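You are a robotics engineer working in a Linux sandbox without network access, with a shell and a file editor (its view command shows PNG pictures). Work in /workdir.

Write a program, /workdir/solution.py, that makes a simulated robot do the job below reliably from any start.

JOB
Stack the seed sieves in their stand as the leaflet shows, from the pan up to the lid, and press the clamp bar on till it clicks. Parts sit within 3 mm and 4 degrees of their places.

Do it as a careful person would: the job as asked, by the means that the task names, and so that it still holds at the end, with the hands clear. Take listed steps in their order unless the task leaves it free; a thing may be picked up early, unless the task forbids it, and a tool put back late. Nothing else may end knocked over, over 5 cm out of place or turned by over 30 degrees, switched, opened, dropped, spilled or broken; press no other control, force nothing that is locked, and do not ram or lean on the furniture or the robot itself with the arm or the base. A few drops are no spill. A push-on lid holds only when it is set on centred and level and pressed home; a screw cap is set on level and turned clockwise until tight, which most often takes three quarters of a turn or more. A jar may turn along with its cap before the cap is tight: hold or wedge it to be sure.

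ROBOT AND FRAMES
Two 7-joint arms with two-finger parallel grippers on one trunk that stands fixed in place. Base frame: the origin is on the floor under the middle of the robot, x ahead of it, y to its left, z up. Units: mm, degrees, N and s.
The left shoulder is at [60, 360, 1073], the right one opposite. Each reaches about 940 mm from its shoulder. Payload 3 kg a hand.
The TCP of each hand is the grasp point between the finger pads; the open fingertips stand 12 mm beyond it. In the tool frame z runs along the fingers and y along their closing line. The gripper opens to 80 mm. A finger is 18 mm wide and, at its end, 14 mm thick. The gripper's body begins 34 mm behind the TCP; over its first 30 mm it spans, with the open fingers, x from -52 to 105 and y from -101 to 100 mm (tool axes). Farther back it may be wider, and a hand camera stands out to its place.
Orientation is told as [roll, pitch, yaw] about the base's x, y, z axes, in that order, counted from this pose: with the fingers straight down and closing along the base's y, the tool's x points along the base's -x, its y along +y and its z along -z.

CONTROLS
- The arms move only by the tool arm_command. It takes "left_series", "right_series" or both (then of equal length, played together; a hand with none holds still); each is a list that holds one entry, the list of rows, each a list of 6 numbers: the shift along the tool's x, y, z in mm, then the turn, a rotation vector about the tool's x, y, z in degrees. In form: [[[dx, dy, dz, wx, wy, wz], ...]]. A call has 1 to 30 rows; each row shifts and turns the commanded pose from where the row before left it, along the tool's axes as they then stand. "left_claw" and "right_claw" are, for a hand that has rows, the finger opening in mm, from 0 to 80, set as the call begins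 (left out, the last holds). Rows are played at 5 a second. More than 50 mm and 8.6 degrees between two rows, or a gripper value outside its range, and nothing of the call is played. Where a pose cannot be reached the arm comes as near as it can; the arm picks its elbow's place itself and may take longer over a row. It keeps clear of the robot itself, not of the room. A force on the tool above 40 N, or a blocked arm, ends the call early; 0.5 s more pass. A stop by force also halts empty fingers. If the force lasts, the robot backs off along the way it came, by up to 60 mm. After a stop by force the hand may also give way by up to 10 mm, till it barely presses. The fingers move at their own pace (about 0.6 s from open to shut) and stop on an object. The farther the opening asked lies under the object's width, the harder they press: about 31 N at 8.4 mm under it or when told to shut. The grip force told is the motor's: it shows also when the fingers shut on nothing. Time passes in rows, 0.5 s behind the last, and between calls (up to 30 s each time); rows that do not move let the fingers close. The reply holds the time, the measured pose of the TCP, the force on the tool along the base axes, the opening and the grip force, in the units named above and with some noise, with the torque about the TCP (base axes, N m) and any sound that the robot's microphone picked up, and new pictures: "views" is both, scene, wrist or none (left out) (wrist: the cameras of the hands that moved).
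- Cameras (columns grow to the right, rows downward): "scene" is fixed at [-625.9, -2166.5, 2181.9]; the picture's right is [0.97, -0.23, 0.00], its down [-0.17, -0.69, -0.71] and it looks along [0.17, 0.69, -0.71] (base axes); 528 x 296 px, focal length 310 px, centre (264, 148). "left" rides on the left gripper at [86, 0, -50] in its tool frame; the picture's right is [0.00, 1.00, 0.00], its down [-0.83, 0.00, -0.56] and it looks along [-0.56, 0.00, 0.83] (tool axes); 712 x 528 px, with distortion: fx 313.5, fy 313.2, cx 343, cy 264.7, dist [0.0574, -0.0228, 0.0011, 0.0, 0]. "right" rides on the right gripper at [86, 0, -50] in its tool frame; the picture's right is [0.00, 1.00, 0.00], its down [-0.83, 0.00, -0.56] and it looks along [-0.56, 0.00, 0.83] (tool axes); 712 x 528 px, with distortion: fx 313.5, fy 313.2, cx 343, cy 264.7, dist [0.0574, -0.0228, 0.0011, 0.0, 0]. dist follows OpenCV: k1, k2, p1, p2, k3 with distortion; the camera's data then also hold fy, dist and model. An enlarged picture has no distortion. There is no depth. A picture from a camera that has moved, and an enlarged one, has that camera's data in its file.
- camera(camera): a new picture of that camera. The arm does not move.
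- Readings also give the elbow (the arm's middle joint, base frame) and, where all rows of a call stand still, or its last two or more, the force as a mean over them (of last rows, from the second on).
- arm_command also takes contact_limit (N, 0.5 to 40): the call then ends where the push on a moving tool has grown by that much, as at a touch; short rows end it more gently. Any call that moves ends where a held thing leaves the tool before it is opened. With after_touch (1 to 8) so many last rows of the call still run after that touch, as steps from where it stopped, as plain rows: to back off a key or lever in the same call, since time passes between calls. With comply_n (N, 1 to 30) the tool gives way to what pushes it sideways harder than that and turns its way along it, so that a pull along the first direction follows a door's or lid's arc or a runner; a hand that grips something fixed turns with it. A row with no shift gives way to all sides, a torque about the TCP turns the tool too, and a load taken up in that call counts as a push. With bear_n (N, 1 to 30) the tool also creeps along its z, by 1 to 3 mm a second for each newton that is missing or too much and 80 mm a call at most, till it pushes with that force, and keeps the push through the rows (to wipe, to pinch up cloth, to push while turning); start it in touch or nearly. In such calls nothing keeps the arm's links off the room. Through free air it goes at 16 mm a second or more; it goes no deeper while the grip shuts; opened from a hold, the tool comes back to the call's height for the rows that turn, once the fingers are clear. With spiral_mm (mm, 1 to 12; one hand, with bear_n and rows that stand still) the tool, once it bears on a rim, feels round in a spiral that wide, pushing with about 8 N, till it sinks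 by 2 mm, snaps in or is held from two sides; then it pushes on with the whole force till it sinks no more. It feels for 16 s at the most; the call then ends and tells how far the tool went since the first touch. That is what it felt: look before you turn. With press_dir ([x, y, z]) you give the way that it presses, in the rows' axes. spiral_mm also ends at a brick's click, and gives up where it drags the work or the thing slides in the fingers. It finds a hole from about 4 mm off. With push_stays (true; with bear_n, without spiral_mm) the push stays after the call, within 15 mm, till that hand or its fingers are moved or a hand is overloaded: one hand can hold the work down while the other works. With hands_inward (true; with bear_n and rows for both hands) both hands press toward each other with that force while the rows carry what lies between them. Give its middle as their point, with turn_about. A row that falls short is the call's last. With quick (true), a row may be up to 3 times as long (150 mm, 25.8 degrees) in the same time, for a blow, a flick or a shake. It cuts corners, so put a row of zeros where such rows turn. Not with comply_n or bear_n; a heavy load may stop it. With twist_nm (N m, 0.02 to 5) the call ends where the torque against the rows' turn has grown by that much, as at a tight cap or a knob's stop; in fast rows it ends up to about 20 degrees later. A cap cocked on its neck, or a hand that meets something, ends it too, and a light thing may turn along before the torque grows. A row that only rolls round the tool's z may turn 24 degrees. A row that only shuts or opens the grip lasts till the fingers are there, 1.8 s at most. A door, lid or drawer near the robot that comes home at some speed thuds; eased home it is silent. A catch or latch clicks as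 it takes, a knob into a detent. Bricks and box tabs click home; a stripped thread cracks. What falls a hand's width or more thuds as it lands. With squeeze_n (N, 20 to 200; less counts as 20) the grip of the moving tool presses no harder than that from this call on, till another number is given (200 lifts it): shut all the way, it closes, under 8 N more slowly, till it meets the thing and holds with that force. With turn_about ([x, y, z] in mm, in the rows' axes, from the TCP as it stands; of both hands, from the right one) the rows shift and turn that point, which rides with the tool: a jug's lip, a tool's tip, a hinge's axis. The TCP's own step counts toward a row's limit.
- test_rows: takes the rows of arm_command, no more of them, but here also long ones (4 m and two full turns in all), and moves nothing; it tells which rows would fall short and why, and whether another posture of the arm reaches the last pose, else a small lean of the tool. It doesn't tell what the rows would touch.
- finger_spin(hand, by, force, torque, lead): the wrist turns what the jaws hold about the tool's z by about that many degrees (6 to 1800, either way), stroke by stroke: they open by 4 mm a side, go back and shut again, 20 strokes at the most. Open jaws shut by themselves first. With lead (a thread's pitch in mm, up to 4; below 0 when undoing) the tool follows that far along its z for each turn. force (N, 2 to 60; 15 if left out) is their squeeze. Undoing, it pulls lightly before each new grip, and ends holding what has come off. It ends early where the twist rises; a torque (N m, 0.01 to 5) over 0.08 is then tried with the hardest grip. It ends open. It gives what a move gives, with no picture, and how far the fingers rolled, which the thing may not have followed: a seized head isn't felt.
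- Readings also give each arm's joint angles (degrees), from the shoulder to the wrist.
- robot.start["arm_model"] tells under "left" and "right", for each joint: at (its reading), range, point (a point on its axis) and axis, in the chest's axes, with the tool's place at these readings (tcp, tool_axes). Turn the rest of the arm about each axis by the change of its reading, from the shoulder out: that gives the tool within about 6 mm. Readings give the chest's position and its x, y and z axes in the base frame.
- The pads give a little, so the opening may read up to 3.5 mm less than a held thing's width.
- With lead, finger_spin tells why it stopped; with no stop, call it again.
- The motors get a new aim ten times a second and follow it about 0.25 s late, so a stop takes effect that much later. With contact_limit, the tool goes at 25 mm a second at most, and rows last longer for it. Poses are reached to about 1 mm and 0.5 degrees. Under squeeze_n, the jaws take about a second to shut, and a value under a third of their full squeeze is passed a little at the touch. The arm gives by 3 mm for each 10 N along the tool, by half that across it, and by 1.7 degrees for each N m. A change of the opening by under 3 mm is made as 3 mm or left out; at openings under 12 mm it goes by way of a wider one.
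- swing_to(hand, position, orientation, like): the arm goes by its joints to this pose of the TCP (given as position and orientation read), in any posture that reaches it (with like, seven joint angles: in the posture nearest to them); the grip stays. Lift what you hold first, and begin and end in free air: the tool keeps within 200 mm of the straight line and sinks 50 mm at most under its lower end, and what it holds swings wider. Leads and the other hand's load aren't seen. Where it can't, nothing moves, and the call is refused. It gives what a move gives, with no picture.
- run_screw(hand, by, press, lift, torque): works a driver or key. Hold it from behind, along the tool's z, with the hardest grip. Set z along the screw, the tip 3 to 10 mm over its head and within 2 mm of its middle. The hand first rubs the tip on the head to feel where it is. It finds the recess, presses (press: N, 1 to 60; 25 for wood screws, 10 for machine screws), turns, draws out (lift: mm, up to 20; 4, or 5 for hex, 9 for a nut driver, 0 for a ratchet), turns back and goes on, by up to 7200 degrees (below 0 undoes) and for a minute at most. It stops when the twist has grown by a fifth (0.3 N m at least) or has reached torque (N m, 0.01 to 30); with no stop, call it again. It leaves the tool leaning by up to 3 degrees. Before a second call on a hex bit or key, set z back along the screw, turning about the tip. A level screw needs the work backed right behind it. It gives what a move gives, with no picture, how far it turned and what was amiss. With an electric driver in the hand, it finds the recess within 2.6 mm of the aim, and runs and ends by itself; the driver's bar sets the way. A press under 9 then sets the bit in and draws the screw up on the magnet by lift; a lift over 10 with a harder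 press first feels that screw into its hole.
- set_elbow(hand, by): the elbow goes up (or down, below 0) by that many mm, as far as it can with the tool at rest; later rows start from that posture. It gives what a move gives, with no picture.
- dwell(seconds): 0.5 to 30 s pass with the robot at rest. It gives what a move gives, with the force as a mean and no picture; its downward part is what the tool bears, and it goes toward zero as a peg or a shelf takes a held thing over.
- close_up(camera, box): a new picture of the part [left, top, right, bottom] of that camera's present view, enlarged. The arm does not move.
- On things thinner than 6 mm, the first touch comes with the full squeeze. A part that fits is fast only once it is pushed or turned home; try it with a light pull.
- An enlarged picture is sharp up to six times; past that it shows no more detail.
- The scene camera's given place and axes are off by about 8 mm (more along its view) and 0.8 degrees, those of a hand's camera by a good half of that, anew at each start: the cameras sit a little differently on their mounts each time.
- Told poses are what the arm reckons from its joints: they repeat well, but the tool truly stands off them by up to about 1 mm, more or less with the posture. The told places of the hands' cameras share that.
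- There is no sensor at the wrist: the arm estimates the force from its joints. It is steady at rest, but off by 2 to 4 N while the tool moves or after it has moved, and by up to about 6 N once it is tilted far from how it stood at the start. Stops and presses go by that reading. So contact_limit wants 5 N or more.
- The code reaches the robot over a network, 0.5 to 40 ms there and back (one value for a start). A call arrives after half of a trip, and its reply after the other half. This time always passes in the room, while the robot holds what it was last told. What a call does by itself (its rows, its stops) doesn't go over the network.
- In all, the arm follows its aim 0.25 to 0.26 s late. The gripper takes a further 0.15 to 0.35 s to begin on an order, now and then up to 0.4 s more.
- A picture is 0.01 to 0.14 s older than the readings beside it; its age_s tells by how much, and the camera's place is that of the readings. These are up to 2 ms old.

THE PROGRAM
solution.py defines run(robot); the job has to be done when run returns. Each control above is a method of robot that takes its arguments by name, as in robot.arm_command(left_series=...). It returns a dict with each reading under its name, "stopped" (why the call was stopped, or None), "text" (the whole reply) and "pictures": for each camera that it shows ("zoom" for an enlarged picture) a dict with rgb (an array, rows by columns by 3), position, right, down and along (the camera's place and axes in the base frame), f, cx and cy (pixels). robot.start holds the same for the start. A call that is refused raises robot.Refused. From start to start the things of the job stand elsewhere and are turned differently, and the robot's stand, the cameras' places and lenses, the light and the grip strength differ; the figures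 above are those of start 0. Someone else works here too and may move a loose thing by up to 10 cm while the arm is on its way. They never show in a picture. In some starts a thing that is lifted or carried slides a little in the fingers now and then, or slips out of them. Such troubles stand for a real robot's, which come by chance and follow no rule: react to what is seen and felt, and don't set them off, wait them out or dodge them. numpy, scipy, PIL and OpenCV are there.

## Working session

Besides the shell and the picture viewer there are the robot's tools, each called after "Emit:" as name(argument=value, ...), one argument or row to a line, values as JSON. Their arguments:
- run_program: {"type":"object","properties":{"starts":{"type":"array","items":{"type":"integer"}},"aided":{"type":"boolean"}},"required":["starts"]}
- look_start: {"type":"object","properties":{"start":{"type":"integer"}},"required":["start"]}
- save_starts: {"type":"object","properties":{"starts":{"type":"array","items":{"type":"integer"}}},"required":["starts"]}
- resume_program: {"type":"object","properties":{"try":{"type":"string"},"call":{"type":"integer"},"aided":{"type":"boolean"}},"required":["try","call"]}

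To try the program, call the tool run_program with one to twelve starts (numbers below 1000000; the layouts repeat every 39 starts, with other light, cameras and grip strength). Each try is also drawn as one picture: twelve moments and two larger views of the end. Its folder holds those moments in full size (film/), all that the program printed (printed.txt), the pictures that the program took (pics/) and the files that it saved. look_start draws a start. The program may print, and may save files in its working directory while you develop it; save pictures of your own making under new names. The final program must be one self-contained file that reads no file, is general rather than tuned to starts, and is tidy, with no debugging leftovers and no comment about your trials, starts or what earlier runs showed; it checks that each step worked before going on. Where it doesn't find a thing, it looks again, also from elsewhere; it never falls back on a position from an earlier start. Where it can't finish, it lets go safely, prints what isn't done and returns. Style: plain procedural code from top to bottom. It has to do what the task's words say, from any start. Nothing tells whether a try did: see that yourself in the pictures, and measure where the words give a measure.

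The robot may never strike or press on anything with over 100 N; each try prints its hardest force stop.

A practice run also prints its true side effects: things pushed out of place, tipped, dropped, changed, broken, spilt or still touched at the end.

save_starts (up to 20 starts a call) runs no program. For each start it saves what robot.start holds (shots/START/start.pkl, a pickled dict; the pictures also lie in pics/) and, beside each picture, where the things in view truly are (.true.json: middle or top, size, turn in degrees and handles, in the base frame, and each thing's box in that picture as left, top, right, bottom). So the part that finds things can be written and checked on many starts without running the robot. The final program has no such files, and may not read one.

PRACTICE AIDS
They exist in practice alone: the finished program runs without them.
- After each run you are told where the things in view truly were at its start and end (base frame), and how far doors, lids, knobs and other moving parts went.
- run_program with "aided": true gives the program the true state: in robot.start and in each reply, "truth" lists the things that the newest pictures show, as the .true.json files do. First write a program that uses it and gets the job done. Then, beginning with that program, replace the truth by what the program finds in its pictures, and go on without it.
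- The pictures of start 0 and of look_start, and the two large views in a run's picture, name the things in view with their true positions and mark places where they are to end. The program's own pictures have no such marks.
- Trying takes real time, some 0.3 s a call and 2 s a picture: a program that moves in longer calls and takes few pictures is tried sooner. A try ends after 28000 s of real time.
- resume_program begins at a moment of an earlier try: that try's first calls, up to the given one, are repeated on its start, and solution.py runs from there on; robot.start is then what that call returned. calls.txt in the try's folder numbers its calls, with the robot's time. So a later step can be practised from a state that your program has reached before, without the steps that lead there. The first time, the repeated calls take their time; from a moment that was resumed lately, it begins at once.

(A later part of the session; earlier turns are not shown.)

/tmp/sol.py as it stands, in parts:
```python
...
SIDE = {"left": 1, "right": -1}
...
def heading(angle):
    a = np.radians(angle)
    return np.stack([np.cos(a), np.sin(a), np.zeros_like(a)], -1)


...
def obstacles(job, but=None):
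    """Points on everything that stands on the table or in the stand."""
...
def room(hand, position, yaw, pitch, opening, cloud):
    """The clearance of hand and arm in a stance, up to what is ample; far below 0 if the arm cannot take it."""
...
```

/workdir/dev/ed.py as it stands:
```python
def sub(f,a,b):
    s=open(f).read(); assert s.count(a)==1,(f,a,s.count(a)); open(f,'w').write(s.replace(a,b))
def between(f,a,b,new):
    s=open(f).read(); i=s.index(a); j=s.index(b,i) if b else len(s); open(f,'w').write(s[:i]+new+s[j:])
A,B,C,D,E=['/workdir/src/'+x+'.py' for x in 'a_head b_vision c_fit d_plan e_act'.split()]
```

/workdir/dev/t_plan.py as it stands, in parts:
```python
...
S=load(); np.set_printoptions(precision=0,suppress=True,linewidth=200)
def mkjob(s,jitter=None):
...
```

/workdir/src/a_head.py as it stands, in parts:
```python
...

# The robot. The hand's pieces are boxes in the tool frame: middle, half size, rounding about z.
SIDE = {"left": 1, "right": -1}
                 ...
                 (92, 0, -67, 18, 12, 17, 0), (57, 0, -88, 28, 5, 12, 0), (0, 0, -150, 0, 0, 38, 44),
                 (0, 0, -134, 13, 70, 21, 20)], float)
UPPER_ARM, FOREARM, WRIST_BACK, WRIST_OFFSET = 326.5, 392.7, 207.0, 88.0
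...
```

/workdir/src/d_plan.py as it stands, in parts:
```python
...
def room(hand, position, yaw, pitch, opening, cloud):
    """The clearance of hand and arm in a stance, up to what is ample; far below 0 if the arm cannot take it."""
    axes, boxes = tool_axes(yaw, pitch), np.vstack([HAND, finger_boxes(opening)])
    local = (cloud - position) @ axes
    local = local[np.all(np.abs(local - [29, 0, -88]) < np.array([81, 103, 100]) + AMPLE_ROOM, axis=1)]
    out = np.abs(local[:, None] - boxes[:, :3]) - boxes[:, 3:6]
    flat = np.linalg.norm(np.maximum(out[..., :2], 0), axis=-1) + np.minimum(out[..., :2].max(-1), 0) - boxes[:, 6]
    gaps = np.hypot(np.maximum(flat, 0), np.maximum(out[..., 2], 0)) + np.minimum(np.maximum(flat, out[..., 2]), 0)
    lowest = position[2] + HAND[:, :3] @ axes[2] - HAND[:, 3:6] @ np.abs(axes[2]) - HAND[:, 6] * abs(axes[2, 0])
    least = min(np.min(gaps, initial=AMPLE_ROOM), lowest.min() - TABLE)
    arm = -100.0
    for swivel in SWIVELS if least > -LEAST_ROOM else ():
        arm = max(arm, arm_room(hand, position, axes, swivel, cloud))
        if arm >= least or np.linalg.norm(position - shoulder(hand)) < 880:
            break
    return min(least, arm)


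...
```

View /workdir/view/m.png

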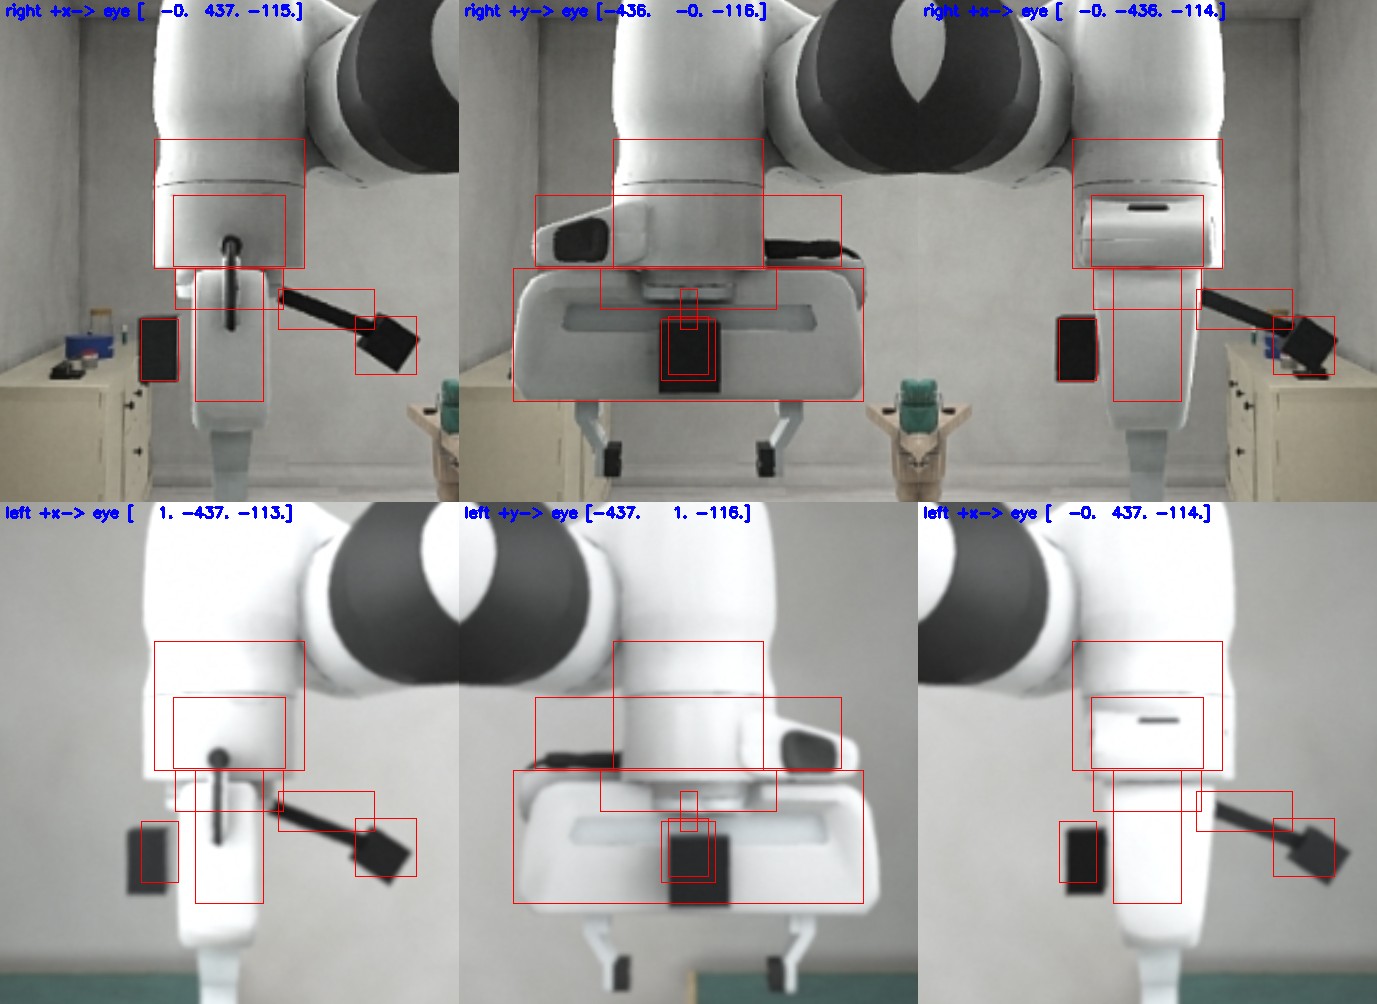

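```bash
cd /workdir && PYTHONPATH=dev python3 - <<'EOF'
from ed import *
sub(A,'''# The robot. The hand's pieces are boxes in the tool frame: middle, half size, rounding about z.''','''# The robot. The left hand's pieces are boxes in the tool frame: middle, half size, rounding about z. The right is mirrored.''')
sub(A,'''                 (0, 0, -134, 13, 70, 21, 20)], float)''','''                 (0, 45, -134, 23, 20, 21, 10), (0, 70, -128, 23, 12, 15, 10), (0, -70, -121, 1, 25, 10, 6)], float)''')
sub(D,'''    local = (cloud - position) @ axes
''','''    local = (cloud - position) @ axes * [1, SIDE[hand], 1]
''')
EOF
cat > /tmp/c2.py <<'EOF'
import sys; sys.path.insert(0,'dev')
from t_plan import *
UP=S.UP
job=mkjob(38); n='orange'; cloud=S.obstacles(job,n); c=job['places'][n]['centre']
def best(f,ps):
    for h in S.SIDE:
        R=sorted([(round(float(S.room(h,*f(y,p),cloud)),1),y,p) for y in range(0,360,3) for p in ps],reverse=True); print('   ',h,R[:4])
for ps in (range(10,58,3),range(-12,-38,-2)):
    print('grip'); best(lambda y,p:(c+UP*(24+min(abs(p),35)/10)+S.heading(y)*np.clip(p/2.5,-14,14),y,p,72),ps)
    print('grip short 18, high'); best(lambda y,p:(c+UP*30+S.heading(y)*18*np.sign(p),y,p,72),ps)
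    for sd in (90,-90): print('rim',sd); best(lambda y,p:(c+UP*30+S.heading(y+sd)*27.5,y,p,20),ps)
EOF
OMP_NUM_THREADS=1 python3 /tmp/c2.py | sed 's/np.float64//g'
```

```text
grip
    left [(-100.0, 357, 55), (-100.0, 357, 52), (-100.0, 357, 49), (-100.0, 357, 46)]
    right [(-45.2, 249, 46), (-46.2, 249, 49), (-47.9, 249, 55), (-48.6, 249, 52)]
grip short 18, high
    left [(-100.0, 357, 55), (-100.0, 357, 52), (-100.0, 357, 49), (-100.0, 357, 46)]
    right [(-1.9, 201, 19), (-41.9, 252, 55), (-44.8, 252, 52), (-46.6, 249, 43)]
rim 90
    left [(-100.0, 357, 55), (-100.0, 357, 52), (-100.0, 357, 49), (-100.0, 357, 46)]
    right [(0.4, 192, 31), (-0.0, 195, 31), (-2.2, 189, 28), (-2.9, 198, 31)]
rim -90
    left [(-100.0, 357, 55), (-100.0, 357, 52), (-100.0, 357, 49), (-100.0, 357, 46)]
    right [(-49.4, 258, 55), (-100.0, 357, 55), (-100.0, 357, 52), (-100.0, 357, 49)]
grip
    left [(-100.0, 357, -12), (-100.0, 357, -14), (-100.0, 357, -16), (-100.0, 357, -18)]
    right [(5.0, 33, -28), (3.2, 33, -26), (2.8, 30, -28), (2.2, 33, -30)]
grip short 18, high
    left [(-1.3, 333, -36), (-1.4, 333, -34), (-2.8, 330, -34), (-3.4, 330, -36)]
    right [(6.2, 33, -24), (5.5, 30, -26), (4.6, 30, -24), (4.4, 30, -22)]
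rim 90
    left [(-100.0, 357, -12), (-100.0, 357, -14), (-100.0, 357, -16), (-100.0, 357, -18)]
    right [(1.8, 45, -28), (1.2, 48, -26), (1.2, 45, -30), (0.4, 45, -26)]
rim -90
    left [(-100.0, 357, -12), (-100.0, 357, -14), (-100.0, 357, -16), (-100.0, 357, -18)]
    right [(0.9, 15, -32), (0.3, 12, -32), (0.2, 12, -30), (-1.6, 18, -32)]
```

```bash
cd /workdir && wc -l src/*.py && cat src/a_head.py src/b_vision.py
```

```text
   99 src/a_head.py
  136 src/b_vision.py
  192 src/c_fit.py
  271 src/d_plan.py
  450 src/e_act.py
 1148 total
"""Stack the seed sieves in their stand and press the clamp bar on.

Lengths are in mm, angles in degrees. A pose is a position and a matrix whose columns are its axes.
The place of a thing is the middle of its underside, and its yaw.
"""
import heapq
from itertools import product, takewhile

import cv2
import numpy as np
from scipy.ndimage import uniform_filter1d
from scipy.spatial.transform import Rotation

# The parts, in the leaflet's order. The sieves' labels all face one long side of the stand.
SIEVES = ["blue", "green", "yellow", "orange", "red"]
STACK = ["pan"] + SIEVES + ["lid"]
PARTS = STACK + ["bar"]
HUES = {"blue": 137, "green": -140, "yellow": -81, "orange": -58, "red": -7}
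TABLE = 740.0
RADIUS, HEIGHT, SPIGOT, PITCH = 29.0, 27.0, 6.0, 21.0
LABEL_ARC = 54
BAR = (148.0, 22.0, 12.0)
BASE = (160.0, 96.0, 14.0)
POST_OFFSET, POST_HEIGHT = 60.0, 183.0
LEAFLET = (420.0, 193.0, 265.0)

# How each thing is gripped: the TCP's height over its underside, its width there, and the opening to pass it.
GRIPS = {**{name: (24.0, 57.5, 72.0) for name in ["pan"] + SIEVES}, "lid": (25.0, 19.0, 45.0), "bar": (14.0, 21.5, 45.0)}

# The robot. The left hand's pieces are boxes in the tool frame: middle, half size, rounding about z. The right is mirrored.
SIDE = {"left": 1, "right": -1}
UP = np.array([0.0, 0.0, 1.0])
FINGERS_DOWN = np.diag([-1.0, 1.0, -1.0])
HAND = np.array([(0, 0, -73, 8, 91, 39, 12), (0, 0, -100, 0, 20, 12, 32), (-41, 0, -64, 11, 16, 18, 0),
                 (92, 0, -67, 18, 12, 17, 0), (57, 0, -88, 28, 5, 12, 0), (0, 0, -150, 0, 0, 38, 44),
                 (0, 45, -134, 23, 20, 21, 10), (0, 70, -128, 23, 12, 15, 10), (0, -70, -121, 1, 25, 10, 6)], float)
UPPER_ARM, FOREARM, WRIST_BACK, WRIST_OFFSET = 326.5, 392.7, 207.0, 88.0
UPPER_ARM_KINK, FOREARM_KINK = 14.6, 12.1
SWIVELS = (0.0, 30.0)
LEAST_ROOM, AMPLE_ROOM = 4.0, 14.0
TRANSIT, CRUISE, LOOK_HEIGHT = 985.0, 1040.0, 66.0
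PARK = np.array([540.0, 350.0, 1300.0])
OUTLOOKS = [((420, 100, 1130), -10, 22), ((600, 170, 1100), -100, 12), ((740, 80, 1090), -190, 22)]
MORE_OUTLOOKS = [((760, 20, 1060), -120, 30), ((520, -60, 1100), -150, 20), ((380, 60, 1100), -60, 25)]

# The map of the table.
CELL = 3.0
GRID = np.stack(np.meshgrid(np.arange(120, 1250, CELL), np.arange(-720, 560, CELL)), -1)


# ---------------------------------------------------------------- geometry

def wrap(angle):
    return (angle + 180.0) % 360.0 - 180.0


def unit(vector):
    return vector / np.linalg.norm(vector)


def heading(angle):
    a = np.radians(angle)
    return np.stack([np.cos(a), np.sin(a), np.zeros_like(a)], -1)


def bearing(vector):
    return np.degrees(np.arctan2(vector[..., 1], vector[..., 0]))


def cross(a, b):
    return np.array([a[1] * b[2] - a[2] * b[1], a[2] * b[0] - a[0] * b[2], a[0] * b[1] - a[1] * b[0]])


def angle_about(axis, start, end):
    return np.degrees(np.arctan2(axis @ cross(start, end), start @ end))


def turned(vector):
    """The rotation matrix of a rotation vector."""
    return cv2.Rodrigues(np.radians(vector))[0]


def ramp(value, zero, one):
    return np.clip((value - zero) / (one - zero), 0.0, 1.0)


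def tool_axes(yaw, pitch=0.0):
    """With no pitch the fingers point down and the camera looks towards yaw."""
    return turned(UP * yaw) @ turned([0.0, pitch, 0.0]) @ FINGERS_DOWN


def tool_pose(reading, hand):
    axes = Rotation.from_euler("xyz", reading[hand + "_orientation"], degrees=True).as_matrix()
    return np.array(reading[hand + "_position"], float), axes @ FINGERS_DOWN


def finger_boxes(opening):
    return np.array([(0, side * (opening / 2 + out), z, *half, 0) for side in (1, -1)
                     for out, z, half in ((7.25, 1, (9, 7.25, 11)), (13.5, -22, (11, 13.5, 12)))])

# ---------------------------------------------------------------- pictures

def camera_pose(view):
    """Place and axes (right, down, along) of the camera, with the measured error of its mount."""
    picture, mount = view["picture"], view["mount"]
    axes = np.array([picture["right"], picture["down"], picture["along"]]).T
    return picture["position"] + axes @ mount[:3], axes @ turned(mount[3:])


def project(view, points):
    picture = view["picture"]
    eye, axes = camera_pose(view)
    local = (points - eye) @ axes
    depth = np.maximum(local[..., 2], 1e-3)
    x, y = local[..., 0] / depth, local[..., 1] / depth
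    k1, k2, p1, p2, _ = picture["dist"]
    r2 = np.minimum(x * x + y * y, 2.5)
    stretch = 1 + k1 * r2 + k2 * r2 * r2
    u = x * stretch + 2 * p1 * x * y + p2 * (r2 + 2 * x * x)
    v = y * stretch + 2 * p2 * x * y + p1 * (r2 + 2 * y * y)
    return np.stack([picture["cx"] + picture["f"] * u, picture["cy"] + picture["fy"] * v], -1)


def sample(image, pixels):
    pixels = np.clip(pixels, -1e4, 1e4).astype(np.float32)
    return cv2.remap(image, pixels[..., 0], pixels[..., 1], cv2.INTER_LINEAR)


def make_view(reading, hand, mount):
    """A picture with maps that tell how much each pixel looks like the table and like each thing."""
    view = {"picture": reading["pictures"][hand], "hand": hand, "mount": mount}
    light = cv2.GaussianBlur(view["picture"]["rgb"].astype(np.float32), (0, 0), 0.8) + 4
    red, blue = np.log(light[..., 0] / light[..., 1]), np.log(light[..., 2] / light[..., 1])
    teal = (red < -0.15) & (red > -0.8) & (np.abs(blue + 0.05) < 0.25)
    red, blue = [tint - (np.median(tint[teal]) if teal.any() else 0) for tint in (red, blue)]
    table = ramp(np.hypot(red, 0.7 * blue), 0.2, 0.07)
    hue = np.degrees(np.arctan2(blue - 0.04, red - 0.25))
    colour = np.hypot(blue - 0.04, red - 0.25)
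    grey = ramp(red, 0.05, 0.2) * ramp(colour, 0.45, 0.25)
    around = [cv2.blur(cv2.blur(image, (91, 91)), (91, 91)) + 0.02 * image.mean() + 1e-6
              for image in (table * light[..., 1], table)]
    bright = light[..., 1] * around[1] / around[0]

    free = np.ones(table.shape, np.float32)
    position, axes = tool_pose(reading, hand)
    corners = np.array([(x, y, z) for x in (1, -1) for y in (1, -1) for z in (1, -1)])
    for box in finger_boxes(reading[hand + "_gripper_width"]):
        pixels = project(view, position + (box[:3] + corners * (box[3:6] + 4)) @ axes.T)
        cv2.fillConvexPoly(free, cv2.convexHull(pixels.astype(np.int32)), 0)

    view["maps"] = {name: ramp(colour, 0.35, 0.7) * ramp(np.abs(wrap(hue - own)), width, width / 2)
                    for (name, own), width in zip(HUES.items(), (40, 28, 16, 16, 32))}
    view["maps"].update(free=free, rgb=light, table=table, grey=grey, shine=np.log(light.sum(-1)),
                        light=grey * ramp(bright, 0.65, 1.0), dark=grey * ramp(bright, 1.2, 0.8))
    return view


# ---------------------------------------------------------------- finding things on the table

def table_map(views, channel, height):
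    """One map of every view, laid on a level plane, and where each view sees that plane."""
    plane = np.dstack([GRID, np.full(GRID.shape[:2], TABLE + height)])
    pixels = [project(view, plane) for view in views]
    seen = np.array([sample(view["maps"]["free"], at) for view, at in zip(views, pixels)])
    return np.array([sample(view["maps"][channel], at) for view, at in zip(views, pixels)]) * seen, seen


def mean_map(views, channel, height):
    values, seen = table_map(views, channel, height)
    return values.sum(0) / np.maximum(seen.sum(0), 1)


def share(image, mask):
    return cv2.filter2D(image, -1, (mask / mask.sum()).astype(np.float32), borderType=cv2.BORDER_CONSTANT)


def stencil(size, yaw, middle=(0, 0)):
    """For the cells round the middle: how far outside a disc (yaw None) or a rectangle they lie."""
    cells = int((np.hypot(size[0], size[1]) / 2 + 40) / CELL)
    x, y = np.meshgrid(*[np.arange(-cells, cells + 1) * CELL] * 2)
    if yaw is None:
        return np.hypot(x - middle[0], y - middle[1]) - size[0] / 2
    c, s, _ = heading(yaw)
    return np.maximum(np.abs(x * c + y * s) - size[0] / 2, np.abs(y * c - x * s) - size[1] / 2)


def best_match(scores, yaws):
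    which, row, column = np.unravel_index(np.argmax(scores), np.shape(scores))
    place = {"centre": np.append(GRID[row, column], TABLE), "yaw": yaws[which]}
    return place, scores[which][row, column]


def search(views, name):
    """The spot where the thing's colour fills its shape with table all round it, and how well it does."""
    channel = {"pan": "light", "bar": "light", "lid": "dark", "stand": "grey"}.get(name, name)
    height = {"lid": 8, "bar": 12, "stand": 10}.get(name, 18)
    size = {"bar": BAR, "stand": BASE}.get(name, (2 * RADIUS, 2 * RADIUS))
    own, table = mean_map(views, channel, height), mean_map(views, "table", height)
    yaws = np.arange(0.0, 180.0, 5.0) if name in ("bar", "stand") else [None]
    scores = []
    for yaw in yaws:
        out = stencil(size, yaw)
        inside, beside = (out < 0) & (out > (-9 if name in SIEVES else -50)), (out > 8) & (out < 20)
        score = (share(own, inside) - share(own, beside)) * share(table, beside)
        if name == "bar":
            ends = [stencil(size, None, heading(yaw) * x) < 4 - BAR[0] / 2 for x in (POST_OFFSET, -POST_OFFSET)]
            score *= ramp(share(own, ends[0] | ends[1]), 1.6, 0.6)
        scores.append(score * ramp(share(table, inside), 0.9, 0.0))
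    return best_match(scores, yaws)


def bare_table(views):
    """Where some view shows the table's top."""
    return np.array([cv2.blur(layer, (3, 3)) for layer in table_map(views, "table", 0)[0]]).max(0)


def inland(bare):
    """How far each cell lies inside the table's edges."""
    wide = cv2.morphologyEx((bare > 0.6).astype(np.uint8), cv2.MORPH_OPEN, np.ones((15, 15), np.uint8))
    table = cv2.fillConvexPoly(np.zeros_like(wide), cv2.convexHull(cv2.findNonZero(wide)), 1)
    return cv2.distanceTransform(table, cv2.DIST_L2, 5) * CELL


def find_leaflet(views):
    """The leaflet is a large rectangle on the table that no view shows as table."""
    bare = bare_table(views)
    paper = mean_map(views, "grey", 0) * (1 - bare)
    table = (inland(bare) > 0).astype(np.float32)
    yaws = np.arange(0.0, 180.0, 1.5)
    scores = []
    for yaw in yaws:
        out = stencil(LEAFLET, yaw) + CELL
        contrast = share(bare, (out > 0) & (out < 9)) - share(bare, (out < 0) & (out > -9))
        scores.append(share(paper - 2 * bare, out < 0) * ramp(contrast, 0.1, 1.0) * ramp(share(table, out < 0), 0.3, 0.7))
    return best_match(scores, yaws)[0]
```

```bash
cd /workdir && cat src/c_fit.py src/d_plan.py
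```

```text
# ---------------------------------------------------------------- fitting outlines

def arc(channel, radius, z, middle=0.0, half=180.0, sense=1, x=0.0):
    """An edge: its map, its points, and their tangents; the map falls off to the right of the tangent."""
    count = int(half * radius / 150) + 8
    angles = middle + half * np.linspace(-1, 1, count, endpoint=False) + half / count
    return channel, heading(angles) * radius + [x, 0, z], heading(angles + 90) * sense


def sides(channel, size, eye):
    """The edges of a box against what lies behind it; with no eye, those of its top."""
    edges = []
    for quarter in range(4):
        out, along = heading(90.0 * quarter), heading(90.0 * quarter + 90)
        depth, length = size[quarter % 2] / 2, size[1 - quarter % 2] / 2 - 4
        z = 0.0 if eye is not None and eye @ out > depth else size[2]
        steps = np.linspace(-length, length, int(length / 4) + 5)[:, None]
        edges.append((channel, out * depth + along * steps + UP * z, along + 0 * steps))
    return edges


def outline(name, eye):
    """The edges of a thing in its own frame, as seen from eye."""
    if name == "bar":
        holes = [arc("shine", 4.7, BAR[2], sense=-1, x=x) for x in (POST_OFFSET, -POST_OFFSET)]
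        return sides("grey", BAR, eye) + sides("shine", BAR, None) + holes
    if name in ("stand", "base"):
        ring = [arc("shine", 32.5, 20.0), arc("shine", 27.7, 20.0, sense=-1)]
        return sides("grey", BASE, eye) + (ring if name == "stand" else [])
    toward = bearing(eye)
    half = np.degrees(np.arccos(min(1.0, RADIUS / np.hypot(eye[0], eye[1]))))
    channel = {"pan": "light", "footed pan": "light", "lid": "dark"}.get(name, name)
    edges = [arc("shine", 32.5, 0.0, toward, half) if name == "footed pan" else arc(channel, RADIUS, SPIGOT, toward, half)]
    if name == "lid":
        if eye[2] > 1.1 * np.hypot(eye[0], eye[1]):
            return edges + [arc(channel, RADIUS, 9.0, toward + 180, 180 - half)]
        rim = arc("shine", RADIUS - 0.3, 8.7, toward, half - 20)
        return edges + [rim] + [arc(channel, RADIUS, 9.0, toward + side * 110, 35) for side in (1, -1)]
    edges.append(arc(channel, RADIUS, HEIGHT, toward + 180, 180 - half))
    if np.linalg.norm(eye) < 200:
        edges += [arc("shine", RADIUS, HEIGHT, toward, half), arc("shine", RADIUS - 1.6, HEIGHT, sense=-1)]
    return edges


def find_edges(view, edges, centre, axes, window):
    """For each point of the edges: its pixel, its normal, and how far out and how strong the nearest edge is."""
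    steps = np.arange(-window - 1.0, window + 1.1, 0.5)
    found = []
    for channel, points, tangents in edges:
        pixels = project(view, centre + points @ axes.T)
        along = project(view, centre + (points + 0.1 * tangents) @ axes.T) - pixels
        along /= np.linalg.norm(along, axis=1, keepdims=True) + 1e-9
        normals = along[:, ::-1] * [-1, 1]
        lines = pixels[:, None] + normals[:, None] * steps[:, None]
        profile = sum(sample(view["maps"][channel], lines + along[:, None] * k) for k in (-1.5, 0, 1.5)) / 3
        free = sample(view["maps"]["free"], lines) > 0.99
        drop = np.maximum(profile[:, :-4] - profile[:, 4:], 0) * free[:, :-4] * free[:, 4:]
        offsets = steps[2:-2]
        peak = np.argmax(drop * np.exp(-0.5 * (offsets / window) ** 2), axis=1)
        rgb = sample(view["maps"]["rgb"], lines)
        weight = np.sum((rgb[:, :-4] - rgb[:, 4:]) ** 2, -1) ** 2 * (np.abs(offsets - offsets[peak][:, None]) < 1.6) * (drop > 0)
        strength = ramp(drop[np.arange(len(peak)), peak], *((0.03, 0.12) if channel == "shine" else (0.1, 0.35)))
        found.append((pixels, normals, weight @ offsets / (weight.sum(1) + 1e-9), strength, free[:, len(steps) // 2]))
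    return [np.concatenate(column) for column in zip(*found)]


def fit(view, name, centre, axes, slack):
    """Fit a thing's outline to a view, starting at a pose.

    slack tells how far off the pose may be, along and about the thing's own axes.
    Gives the pose, and the share of the visible outline that lies on an edge.
    """
    eye = (camera_pose(view)[0] - centre) @ axes
    edges = outline(name, eye)
    points = np.concatenate([edge[1] for edge in edges])
    slack = np.append(np.maximum(slack, 1e-3), 0.7)
    change = np.zeros(7)

    def moved(by):
        return centre + axes @ by[:3], axes @ turned(by[3:6])

    window = np.clip(2 * slack[:3].max() * view["picture"]["f"] / np.linalg.norm(eye), 4, 45)
    for _ in range(7):
        pixels, normals, offsets, strength, seen = find_edges(view, edges, *moved(change), round(window))
        slopes = np.ones((len(points), 7))
        for k in range(6):
            middle, frame = moved(change + 0.1 * np.eye(7)[k])
            slopes[:, k] = np.sum((project(view, middle + points @ frame.T) - pixels) * normals, axis=1) / 0.1
        offsets -= change[6]
        step = np.zeros(7)
        for scale in np.geomspace(window, max(window / 4, 1.0), 5):
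            weight = strength / (1 + ((offsets - slopes @ step) / scale) ** 2) ** 2 / scale ** 2
            step = np.linalg.solve(slopes.T * weight @ slopes + np.diag(slack ** -2.0),
                                   slopes.T @ (weight * offsets) - change / slack ** 2)
        change += step
        window = max(window * 0.55, 3)
    parts = np.concatenate([np.full(len(edge[1]), 1 / len(edge[1]) / len(edges)) for edge in edges])
    quality = parts @ (strength * (np.abs(offsets - slopes @ step) < 1.5)) / max(parts @ seen, 0.5)
    return *moved(change), quality


def fit_upright(view, name, place, slack):
    """Fit a thing that stands level."""
    free_yaw = 0 if name in STACK else slack / 2
    centre, axes, quality = fit(view, name, place["centre"], turned(UP * (place["yaw"] or 0)),
                                [slack, slack, min(slack, 4), 0, 0, free_yaw])
    return {"centre": centre, "yaw": bearing(axes[:, 0]) if free_yaw else place["yaw"]}, quality


def blank_out(view, name, centre, axes):
    """Keep later fits from using the pixels that a part covers."""
    if name == "bar":
        rim = np.array([(x, y, 0) for x in (1, -1) for y in (1, -1)]) * (np.array(BAR) / 2 + 1)
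        points = [rim, rim + UP * BAR[2]]
    else:
        rim = heading(np.arange(0.0, 360.0, 10.0))
        points = [rim * (RADIUS - 1), rim * (RADIUS + 0.5) + UP * SPIGOT, rim * (RADIUS + 0.5) + UP * (9 if name == "lid" else HEIGHT)]
    pixels = project(view, centre + np.concatenate(points) @ axes.T)
    cv2.fillConvexPoly(view["maps"]["free"], cv2.convexHull(pixels.astype(np.int32)), 0)


def wall_marks(view, name, centre, axes):
    """For each degree round a sieve's wall: above 0 where the view shows label, below 0 where bare wall."""
    out = heading(np.arange(360.0)) @ axes.T
    wall = centre + RADIUS * out[:, None] + np.array([15.0, 17.0, 19.5, 25.5])[:, None] * axes[:, 2]
    ray = camera_pose(view)[0] - wall[:, 1]
    detail = view["picture"]["f"] * np.sum(ray * out, axis=1) / np.sum(ray * ray, axis=1)
    own, grey, free = [sample(view["maps"][channel], project(view, wall)) for channel in (name, "grey", "free")]
    clear = ramp(own[:, 3], 0.1, 0.4) * free.min(1) * ramp(detail, 0.08, 0.2)
    return clear * detail ** 2 * np.mean((1 - own + grey) / 2 - own, axis=1, where=np.arange(4) < 3)


def label_of(marks):
    """The likeliest direction of the label, and how sharply one of its ends was seen."""
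    def spread(width):
        return uniform_filter1d(marks, width, mode="wrap")

    middle = np.argmax(spread(LABEL_ARC + 1) + 0.02 * spread(2 * LABEL_ARC))
    near = spread(9)
    ends = [min(near[(middle + side * (LABEL_ARC // 2 - 6)) % 360], -near[(middle + side * (LABEL_ARC // 2 + 6)) % 360])
            for side in (1, -1)]
    return float(middle), max(ends)


def sight_of(view, place, fitted):
    """What a view tells about a place, in the camera's own frame."""
    eye, axes = camera_pose(view)
    return {"hand": view["hand"], "camera": camera_pose(dict(view, mount=np.zeros(6))), "place": place,
            "ray": (fitted["centre"] - eye) @ axes, "yaw": fitted["yaw"]}


def adjust(mounts, sights):
    """Correct the cameras' mounts and the places that were sighted, so that all sights agree."""
    places = list({id(sight["place"]): sight["place"] for sight in sights}.values())
    column = {id(place): 12 + 2 * k for k, place in enumerate(places)}
    rows, sums = np.zeros((len(sights), 3, 12 + 2 * len(places))), np.zeros((len(sights), 3))
    for k, sight in enumerate(sights):
        (eye, axes), ray, place = sight["camera"], sight["ray"], sight["place"]
        first, spot, reach = 6 * list(SIDE).index(sight["hand"]), column[id(place)], np.linalg.norm(ray)
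        lengthwise = np.outer(ray, ray) / reach ** 2
        trust = (np.eye(3) - lengthwise) / (0.2 + reach / 200) + lengthwise / (0.5 + reach ** 2 / 15000)
        rows[k, :, first:first + 6] = trust @ np.hstack([np.eye(3), np.radians(np.cross(np.eye(3), ray)).T])
        rows[k, :, spot:spot + 2] = -trust @ axes.T[:, :2]
        sums[k] = trust @ ((place["centre"] - eye) @ axes - ray)
    prior = np.diag(np.append([5, 5, 8, 0.5, 0.5, 0.5] * 2, [100] * 2 * len(places)) ** -2.0)
    weight = np.ones(len(sights))
    for _ in range(12):
        values = np.linalg.solve(np.einsum("k,kia,kib->ab", weight, rows, rows) + prior,
                                 np.einsum("k,kia,ki->a", weight, rows, sums))
        weight = 1 / (1 + np.sum((rows @ values - sums) ** 2, axis=1) / 4)
    for k, hand in enumerate(SIDE):
        mounts[hand][:] = values[6 * k:6 * k + 6]
    for place in places:
        place["centre"][:2] += values[column[id(place)]:][:2]


def locate(views, mounts, sights, names, slack):
    """Find things in a set of views. Gives those that more than one view confirms, and their sights."""
    places, new = {}, []
    for name in names:
        place, score = search(views, name)
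        fits = [(view, *fit_upright(view, name, place, slack)) for view in views] if score > 0.1 else []
        own = [sight_of(view, place, fitted) for view, fitted, quality in fits if quality > 0.6]
        if len(own) > 1:
            if place["yaw"] is not None:
                place["yaw"] += np.median([wrap(sight["yaw"] - place["yaw"]) for sight in own])
            places[name] = place
            new += own
    adjust(mounts, sights + new)
    return places, new


# ---------------------------------------------------------------- planning

def shoulder(hand):
    return np.array([60.0, 360.0 * SIDE[hand], 1073.0])


def wrist_turn(hand, position, yaw):
    """How far the last joint stands from the middle of its range."""
    return wrap(yaw - bearing(position - shoulder(hand)) + 45 * SIDE[hand])


def seat_of(job, name):
    """Where the middle of a part's underside belongs."""
    height = 167.0 if name == "bar" else BASE[2] + PITCH * STACK.index(name)
    return job["places"]["stand"]["centre"] + UP * height


def obstacles(job, but=None):
    """Points on everything that stands on the table or in the stand."""
    def block(size, z, step):
        x, y = np.meshgrid(*[np.linspace(-side / 2, side / 2, int(side / step) + 2) for side in size[:2]])
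        return np.column_stack([x.ravel(), y.ravel(), np.full(x.size, z)])

    ring, cloud = heading(np.arange(0.0, 360.0, 15.0)), [np.zeros((1, 3))]
    stacked = {name: {"centre": seat_of(job, name), "yaw": None} for name in job["seated"]}
    for name, place in {**job["places"], **stacked}.items():
        if name == "stand":
            points = [block(BASE, BASE[2], 10)] + [ring[::3] * (6 if z < 170 else 4) + [x, 0, z]
                                                   for x in (POST_OFFSET, -POST_OFFSET) for z in np.arange(POST_HEIGHT, 20, -16)]
        elif name == "leaflet":
            points = [block((LEAFLET[0] + 12, 0), z, 10) + [0, side * (3 + LEAFLET[1] / 2 * (1 - z / LEAFLET[2])), 0]
                      for side in (1, -1) for z in np.linspace(0, LEAFLET[2], 16)]
        elif name == "bar":
            points = [block(BAR, BAR[2], 10)]
        else:
            points = [ring * RADIUS + UP * 9, ring * 10 + UP * HEIGHT] if name == "lid" else [ring * RADIUS + UP * HEIGHT]
        if name != but:
            cloud.append(place["centre"] + np.concatenate(points) @ turned(UP * (place["yaw"] or 0)).T)
    return np.unique(np.concatenate(cloud), axis=0)


def arm_shape(hand, position, axes, swivel):
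    """Knuckle, wrist, elbow, the forearm's direction and the axes of the elbow's and the wrist's hinges.

    The elbow stands up, turned inward by swivel.
    """
    root, along_tool = shoulder(hand), axes[:, 2]
    knuckle = position - WRIST_BACK * along_tool
    forward = unit(knuckle - root)
    for _ in range(5 if swivel or along_tool[2] > -0.999 else 1):
        wrist_hinge = unit(cross(forward, along_tool))
        wrist = knuckle - WRIST_OFFSET * cross(along_tool, wrist_hinge)
        span, along = np.linalg.norm(wrist - root), unit(wrist - root)
        elbow_hinge = turned(SIDE[hand] * swivel * along) @ unit(cross(UP, along))
        bend = np.degrees(np.arccos(min(1.0, (FOREARM ** 2 + span ** 2 - UPPER_ARM ** 2) / (2 * FOREARM * span))))
        forward = turned((bend + FOREARM_KINK) * elbow_hinge) @ along
    return knuckle, wrist, wrist - FOREARM * turned(bend * elbow_hinge) @ along, forward, elbow_hinge, wrist_hinge


def posture(hand, position, axes, swivel):
    """The seven joint angles for a pose."""
    _, wrist, elbow, forward, elbow_hinge, wrist_hinge = arm_shape(hand, position, axes, swivel)
    side, upper = SIDE[hand], turned(-UPPER_ARM_KINK * elbow_hinge) @ unit(elbow - shoulder(hand))
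    ahead = unit(upper * [1, 1, 0]) * np.sign(upper[:2] @ (wrist - shoulder(hand))[:2])
    shoulder_hinge = cross(UP, ahead)
    return [-side * bearing(ahead), angle_about(shoulder_hinge, UP, upper), side * angle_about(upper, elbow_hinge, shoulder_hinge),
            angle_about(elbow_hinge, upper, forward), side * angle_about(forward, wrist_hinge, elbow_hinge),
            angle_about(wrist_hinge, forward, axes[:, 2]), wrap(side * angle_about(axes[:, 2], axes[:, 1], wrist_hinge) + 45) - 45]


def arm_room(hand, position, axes, swivel, cloud):
    """The clearance of wrist, forearm and elbow, taken as rods. Nearness to the arm's limits counts likewise."""
    knuckle, wrist, elbow, forward, elbow_hinge, wrist_hinge = arm_shape(hand, position, axes, swivel)
    spans = [np.linalg.norm(wrist + UP * lift - shoulder(hand)) for lift in (0.0, TRANSIT - position[2])]
    spare = min(UPPER_ARM + FOREARM - max(spans), spans[0] - 270, angle_about(wrist_hinge, forward, axes[:, 2]) - 15,
                152 - abs(wrap(SIDE[hand] * angle_about(axes[:, 2], axes[:, 1], wrist_hinge) + 45)))
    if spare < 0:
        return spare - 100
    inward = -SIDE[hand] * wrist_hinge
    rods = [(knuckle, wrist, 51), (wrist - 10 * inward, wrist + 80 * inward, 50), (wrist, wrist - 384 * forward, 54),
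            (wrist + 80 * inward, wrist + 20 * inward - 220 * forward, 48), (elbow - 50 * elbow_hinge, elbow + 50 * elbow_hinge, 56)]
    least, tall = LEAST_ROOM + spare, cloud[cloud[:, 2] > wrist[2] - 130]
    for start, end, radius in rods:
        line = end - start
        nearest = start + np.clip((tall - start) @ line / (line @ line), 0, 1)[:, None] * line
        least = min(least, np.min(np.linalg.norm(tall - nearest, axis=1), initial=min(start[2], end[2]) - TABLE) - radius)
    return least


def room(hand, position, yaw, pitch, opening, cloud):
    """The clearance of hand and arm in a stance, up to what is ample; far below 0 if the arm cannot take it."""
    axes, boxes = tool_axes(yaw, pitch), np.vstack([HAND, finger_boxes(opening)])
    local = (cloud - position) @ axes * [1, SIDE[hand], 1]
    local = local[np.all(np.abs(local - [29, 0, -88]) < np.array([81, 103, 100]) + AMPLE_ROOM, axis=1)]
    out = np.abs(local[:, None] - boxes[:, :3]) - boxes[:, 3:6]
    flat = np.linalg.norm(np.maximum(out[..., :2], 0), axis=-1) + np.minimum(out[..., :2].max(-1), 0) - boxes[:, 6]
    gaps = np.hypot(np.maximum(flat, 0), np.maximum(out[..., 2], 0)) + np.minimum(np.maximum(flat, out[..., 2]), 0)
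    lowest = position[2] + HAND[:, :3] @ axes[2] - HAND[:, 3:6] @ np.abs(axes[2]) - HAND[:, 6] * abs(axes[2, 0])
    least = min(np.min(gaps, initial=AMPLE_ROOM), lowest.min() - TABLE)
    arm = -100.0
    for swivel in SWIVELS if least > -LEAST_ROOM else ():
        arm = max(arm, arm_room(hand, position, axes, swivel, cloud))
        if arm >= least or np.linalg.norm(position - shoulder(hand)) < 880:
            break
    return min(least, arm)


def grip_point(name, centre, yaw, pitch):
    """A leaning hand grips a little higher and, to reach farther, short of a round part's middle."""
    short = 0.0 if name in ("lid", "bar") else min(14.0, pitch / 2.5)
    return centre + UP * (GRIPS[name][0] + min(pitch, 35) / 10) + heading(yaw) * short


def grip_room(name, hand, centre, yaw, pitch, cloud):
    return room(hand, grip_point(name, centre, yaw, pitch), yaw, pitch, GRIPS[name][2], cloud)


def ways_in(job, name):
    """The most upright ways for a hand to bring a part to its seat: (room, hand, yaw, pitch).

    A sieve is held so that the hand's camera sees its label.
    """
    stand = job["places"]["stand"]
    yaws = stand["yaw"] + np.arange(0.0, 360.0, 180.0 if name == "bar" else 3.0)
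    if name in SIEVES:
        yaws = yaws[np.abs(wrap(yaws + 180 - stand["yaw"] - job["front"])) < 62]
    cloud = obstacles(job, but=name)
    for pitch in (0.0, 10.0, 20.0, 30.0):
        ways = [(grip_room(name, hand, seat_of(job, name), yaw, pitch, cloud), hand, yaw, pitch)
                for hand in SIDE for yaw in yaws]
        ways = [way for way in ways if way[0] >= LEAST_ROOM]
        if ways:
            return ways
    return []


def direct_plan(job, name, place, ways, cloud, least):
    """The roomiest way to take a part from a place straight to its seat, or None."""
    plans = []
    for hand, pitch in {(way[1], way[3]) for way in ways}:
        own = sorted((way for way in ways if way[1] == hand), reverse=True)
        if name in SIEVES:
            turn = place["label"] - job["places"]["stand"]["yaw"] - job["front"]
            pairs = [(way, way[2] + turn) for way in own]
        else:
            yaws = place["yaw"] + np.array([0.0, 180.0]) if name == "bar" else np.arange(0.0, 360.0, 10.0)
            pairs = [(min(own, key=lambda way: abs(wrap(way[2] - yaw)) / 90 - way[0]), yaw) for yaw in yaws]
        for way, yaw in pairs:
            free = grip_room(name, hand, place["centre"], yaw, pitch, cloud)
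            merit = min(free, way[0]) + (free + way[0]) / 10 + (hand == job["hand"]) - abs(wrap(way[2] - yaw)) / 400
            if free >= least:
                plans.append({"merit": merit, "hand": hand, "yaw": yaw, "pitch": pitch,
                              "point": grip_point(name, place["centre"], yaw, pitch), "put": way[2]})
    return max(plans, key=lambda plan: plan["merit"], default=None)


def open_spots(job, name, cloud):
    """Spots of bare table with room for a part, the most open first."""
    free = cv2.distanceTransform((job["bare"] > 0.6).astype(np.uint8), cv2.DIST_L2, 5)[::10, ::10].ravel() * CELL
    spots = np.column_stack([GRID[::10, ::10].reshape(-1, 2), np.full(len(free), TABLE)])
    spots, free = spots[free > 40], free[free > 40]
    gap = np.array([np.hypot(*(cloud - spot)[:, :2].T).min() for spot in spots])
    reach = np.max([np.hypot(*(spots - shoulder(hand))[:, :2].T) for hand in SIDE], axis=0)
    order = np.argsort(np.maximum(reach, 700) / 5 - np.minimum(gap, 120) - np.minimum(free, 60))
    return [spots[k] for k in order if min(gap[k], free[k] + 10) > (90 if name == "bar" else 50)]


def moved_place(place, centre, turn):
    moved = {"centre": centre.copy(), "yaw": None if place["yaw"] is None else place["yaw"] + turn}
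    if "label" in place:
        moved.update(label=place["label"] + turn, marks=np.roll(place["marks"], round(turn)) / 4)
    return moved


def best_take(job, name, place, cloud, least, pitches):
    """The best of all grips on a part, as (hand, yaw, pitch, centre), or None. The bar may be taken off its middle."""
    yaws, centres = np.arange(0.0, 360.0, 4.0), [place["centre"]]
    if name == "bar":
        yaws = place["yaw"] + np.array([0.0, 180.0])
        centres += [place["centre"] + heading(place["yaw"]) * x for x in (20, -20, 40, -40, 60, -60)]
    takes = []
    for hand, yaw, pitch, centre in product(SIDE, yaws, pitches, centres):
        free = grip_room(name, hand, centre, yaw, pitch, cloud)
        merit = (free - pitch / 6 - np.linalg.norm(centre - place["centre"]) / 20 + (hand == job["hand"]) / 2
                 + heading(yaw) @ unit(shoulder(hand) - centre) / 4)
        if free >= least:
            takes.append((merit, (hand, yaw, pitch, centre)))
    return max(takes, key=lambda take: take[0])[1] if takes else None


def staging_plan(job, name, place, ways, cloud, least):
    """A way to move a part to an open spot from which it can go straight to its seat, or None."""
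    found = best_take(job, name, place, cloud, least, np.arange(0.0, 46.0 if name == "bar" else 56.0, 5.0))
    if found is None:
        return None
    hand, take, pitch, centre = found
    plans, ways = [], sorted(ways, reverse=True)[:12]
    for spot in open_spots(job, name, cloud)[:150]:
        for turn in np.arange(-160.0, 161.0, 20.0) if pitch < 12 else np.arange(-40.0, 41.0, 20.0):
            free = grip_room(name, hand, spot + turned(UP * turn) @ (centre - place["centre"]), take + turn, pitch, cloud)
            after = free > 9 and direct_plan(job, name, moved_place(place, spot, turn), ways, cloud, 9)
            if after:
                plans.append({"merit": after["merit"] + free / 3 - abs(turn) / 100 - len(plans) / 20, "hand": hand, "yaw": take,
                              "pitch": pitch, "point": grip_point(name, centre, take, pitch), "put": take + turn, "spot": spot})
        if len(plans) > 12:
            break
    return max(plans, key=lambda plan: plan["merit"], default=None)


def push_point(face, way, yaw, pitch):
    """Where the TCP stands when the shut fingertips, just above the table, touch the middle of a face."""
    corners = np.array([(x, y, 12) for x in (9, -9) for y in (14, -14)]) @ tool_axes(yaw, pitch).T
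    leading = np.average(corners, axis=0, weights=np.exp(2 * corners @ way))
    return face - leading * [1, 1, 0] + UP * (3.5 - corners[:, 2].min())


def shove_plan(job, place, cloud, least):
    """The first push on the shortest way to slide the bar to where a hand can take it, or None."""
    from_edge, low = inland(job["bare"]), cloud[cloud[:, 2] < TABLE + 30]
    steps = 10 * heading(place["yaw"] + np.arange(0.0, 360.0, 90.0))
    yaws = place["yaw"] + np.arange(0.0, 360.0, 15.0 if least > LEAST_ROOM else 5.0)
    pushers = [[{"hand": hand, "yaw": yaw, "pitch": pitch,
                 "point": push_point(steps[k - 1] * aside / 10 - step * BAR[k % 2] / 20, step / 10, yaw, pitch)}
                for aside, pitch, hand, yaw in product((0.0, 6.0, -6.0), (0.0, 12.0, 24.0), SIDE, yaws)]
               for k, step in enumerate(steps)]

    def leeway(centre):
        out = np.abs((low - centre) @ turned(UP * place["yaw"]))[:, :2] - np.array(BAR[:2]) / 2
        column, row = ((centre[:2] - GRID[0, 0]) / CELL).astype(int)
        return min(out.max(1).min(), from_edge[row, column] - 35)

    def push_room(pusher, centre):
        return room(pusher["hand"], centre + pusher["point"], pusher["yaw"], pusher["pitch"], 0.0, cloud)

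    queue, seen = [(0, [])], set()
    while queue and queue[0][0] < 50:
        cost, path = heapq.heappop(queue)
        centre = place["centre"] + steps[path].sum(0)
        if tuple(centre.round()) in seen or leeway(centre) < min(5, leeway(place["centre"])):
            continue
        if path and not any(min(push_room(pusher, centre), push_room(pusher, centre - 2 * steps[path[-1]])) >= least
                            for pusher in pushers[path[-1]]):
            continue
        seen.add(tuple(centre.round()))
        if path and best_take(job, "bar", dict(place, centre=centre), cloud, 3 * LEAST_ROOM, (0.0, 20.0, 35.0)):
            break
        for k in range(4):
            heapq.heappush(queue, (cost + 1 + 6 * (path[-1:] != [k]), path + [k]))
    else:
        return None
    step, count = steps[path[0]], min(10, len(list(takewhile(lambda k: k == path[0], path))))
    kept = np.minimum.accumulate([[push_room(pusher, place["centre"] + step * k) for pusher in pushers[path[0]]]
                                  for k in range(-1, count + 1)])
    kept = kept[kept.max(1) >= least]
    pusher = pushers[path[0]][np.argmax(kept[-1])]
    touch = place["centre"] + pusher["point"]
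    return dict(pusher, point=touch - 0.8 * step, end=touch + step * (len(kept) - 2))


def plan_for(job, name):
    """The next move for a part, with a wide margin if there is a way, else with a narrow one."""
    place, ways, cloud = job["places"][name], ways_in(job, name), obstacles(job, but=name)
    for least in (2 * LEAST_ROOM, LEAST_ROOM, 1.0, -2.0) if ways else ():
        plan = (direct_plan(job, name, place, ways, cloud, least)
                or staging_plan(job, name, place, ways, cloud, least)
                or name == "bar" and shove_plan(job, place, cloud, least))
        if plan:
            return plan
    return None
```

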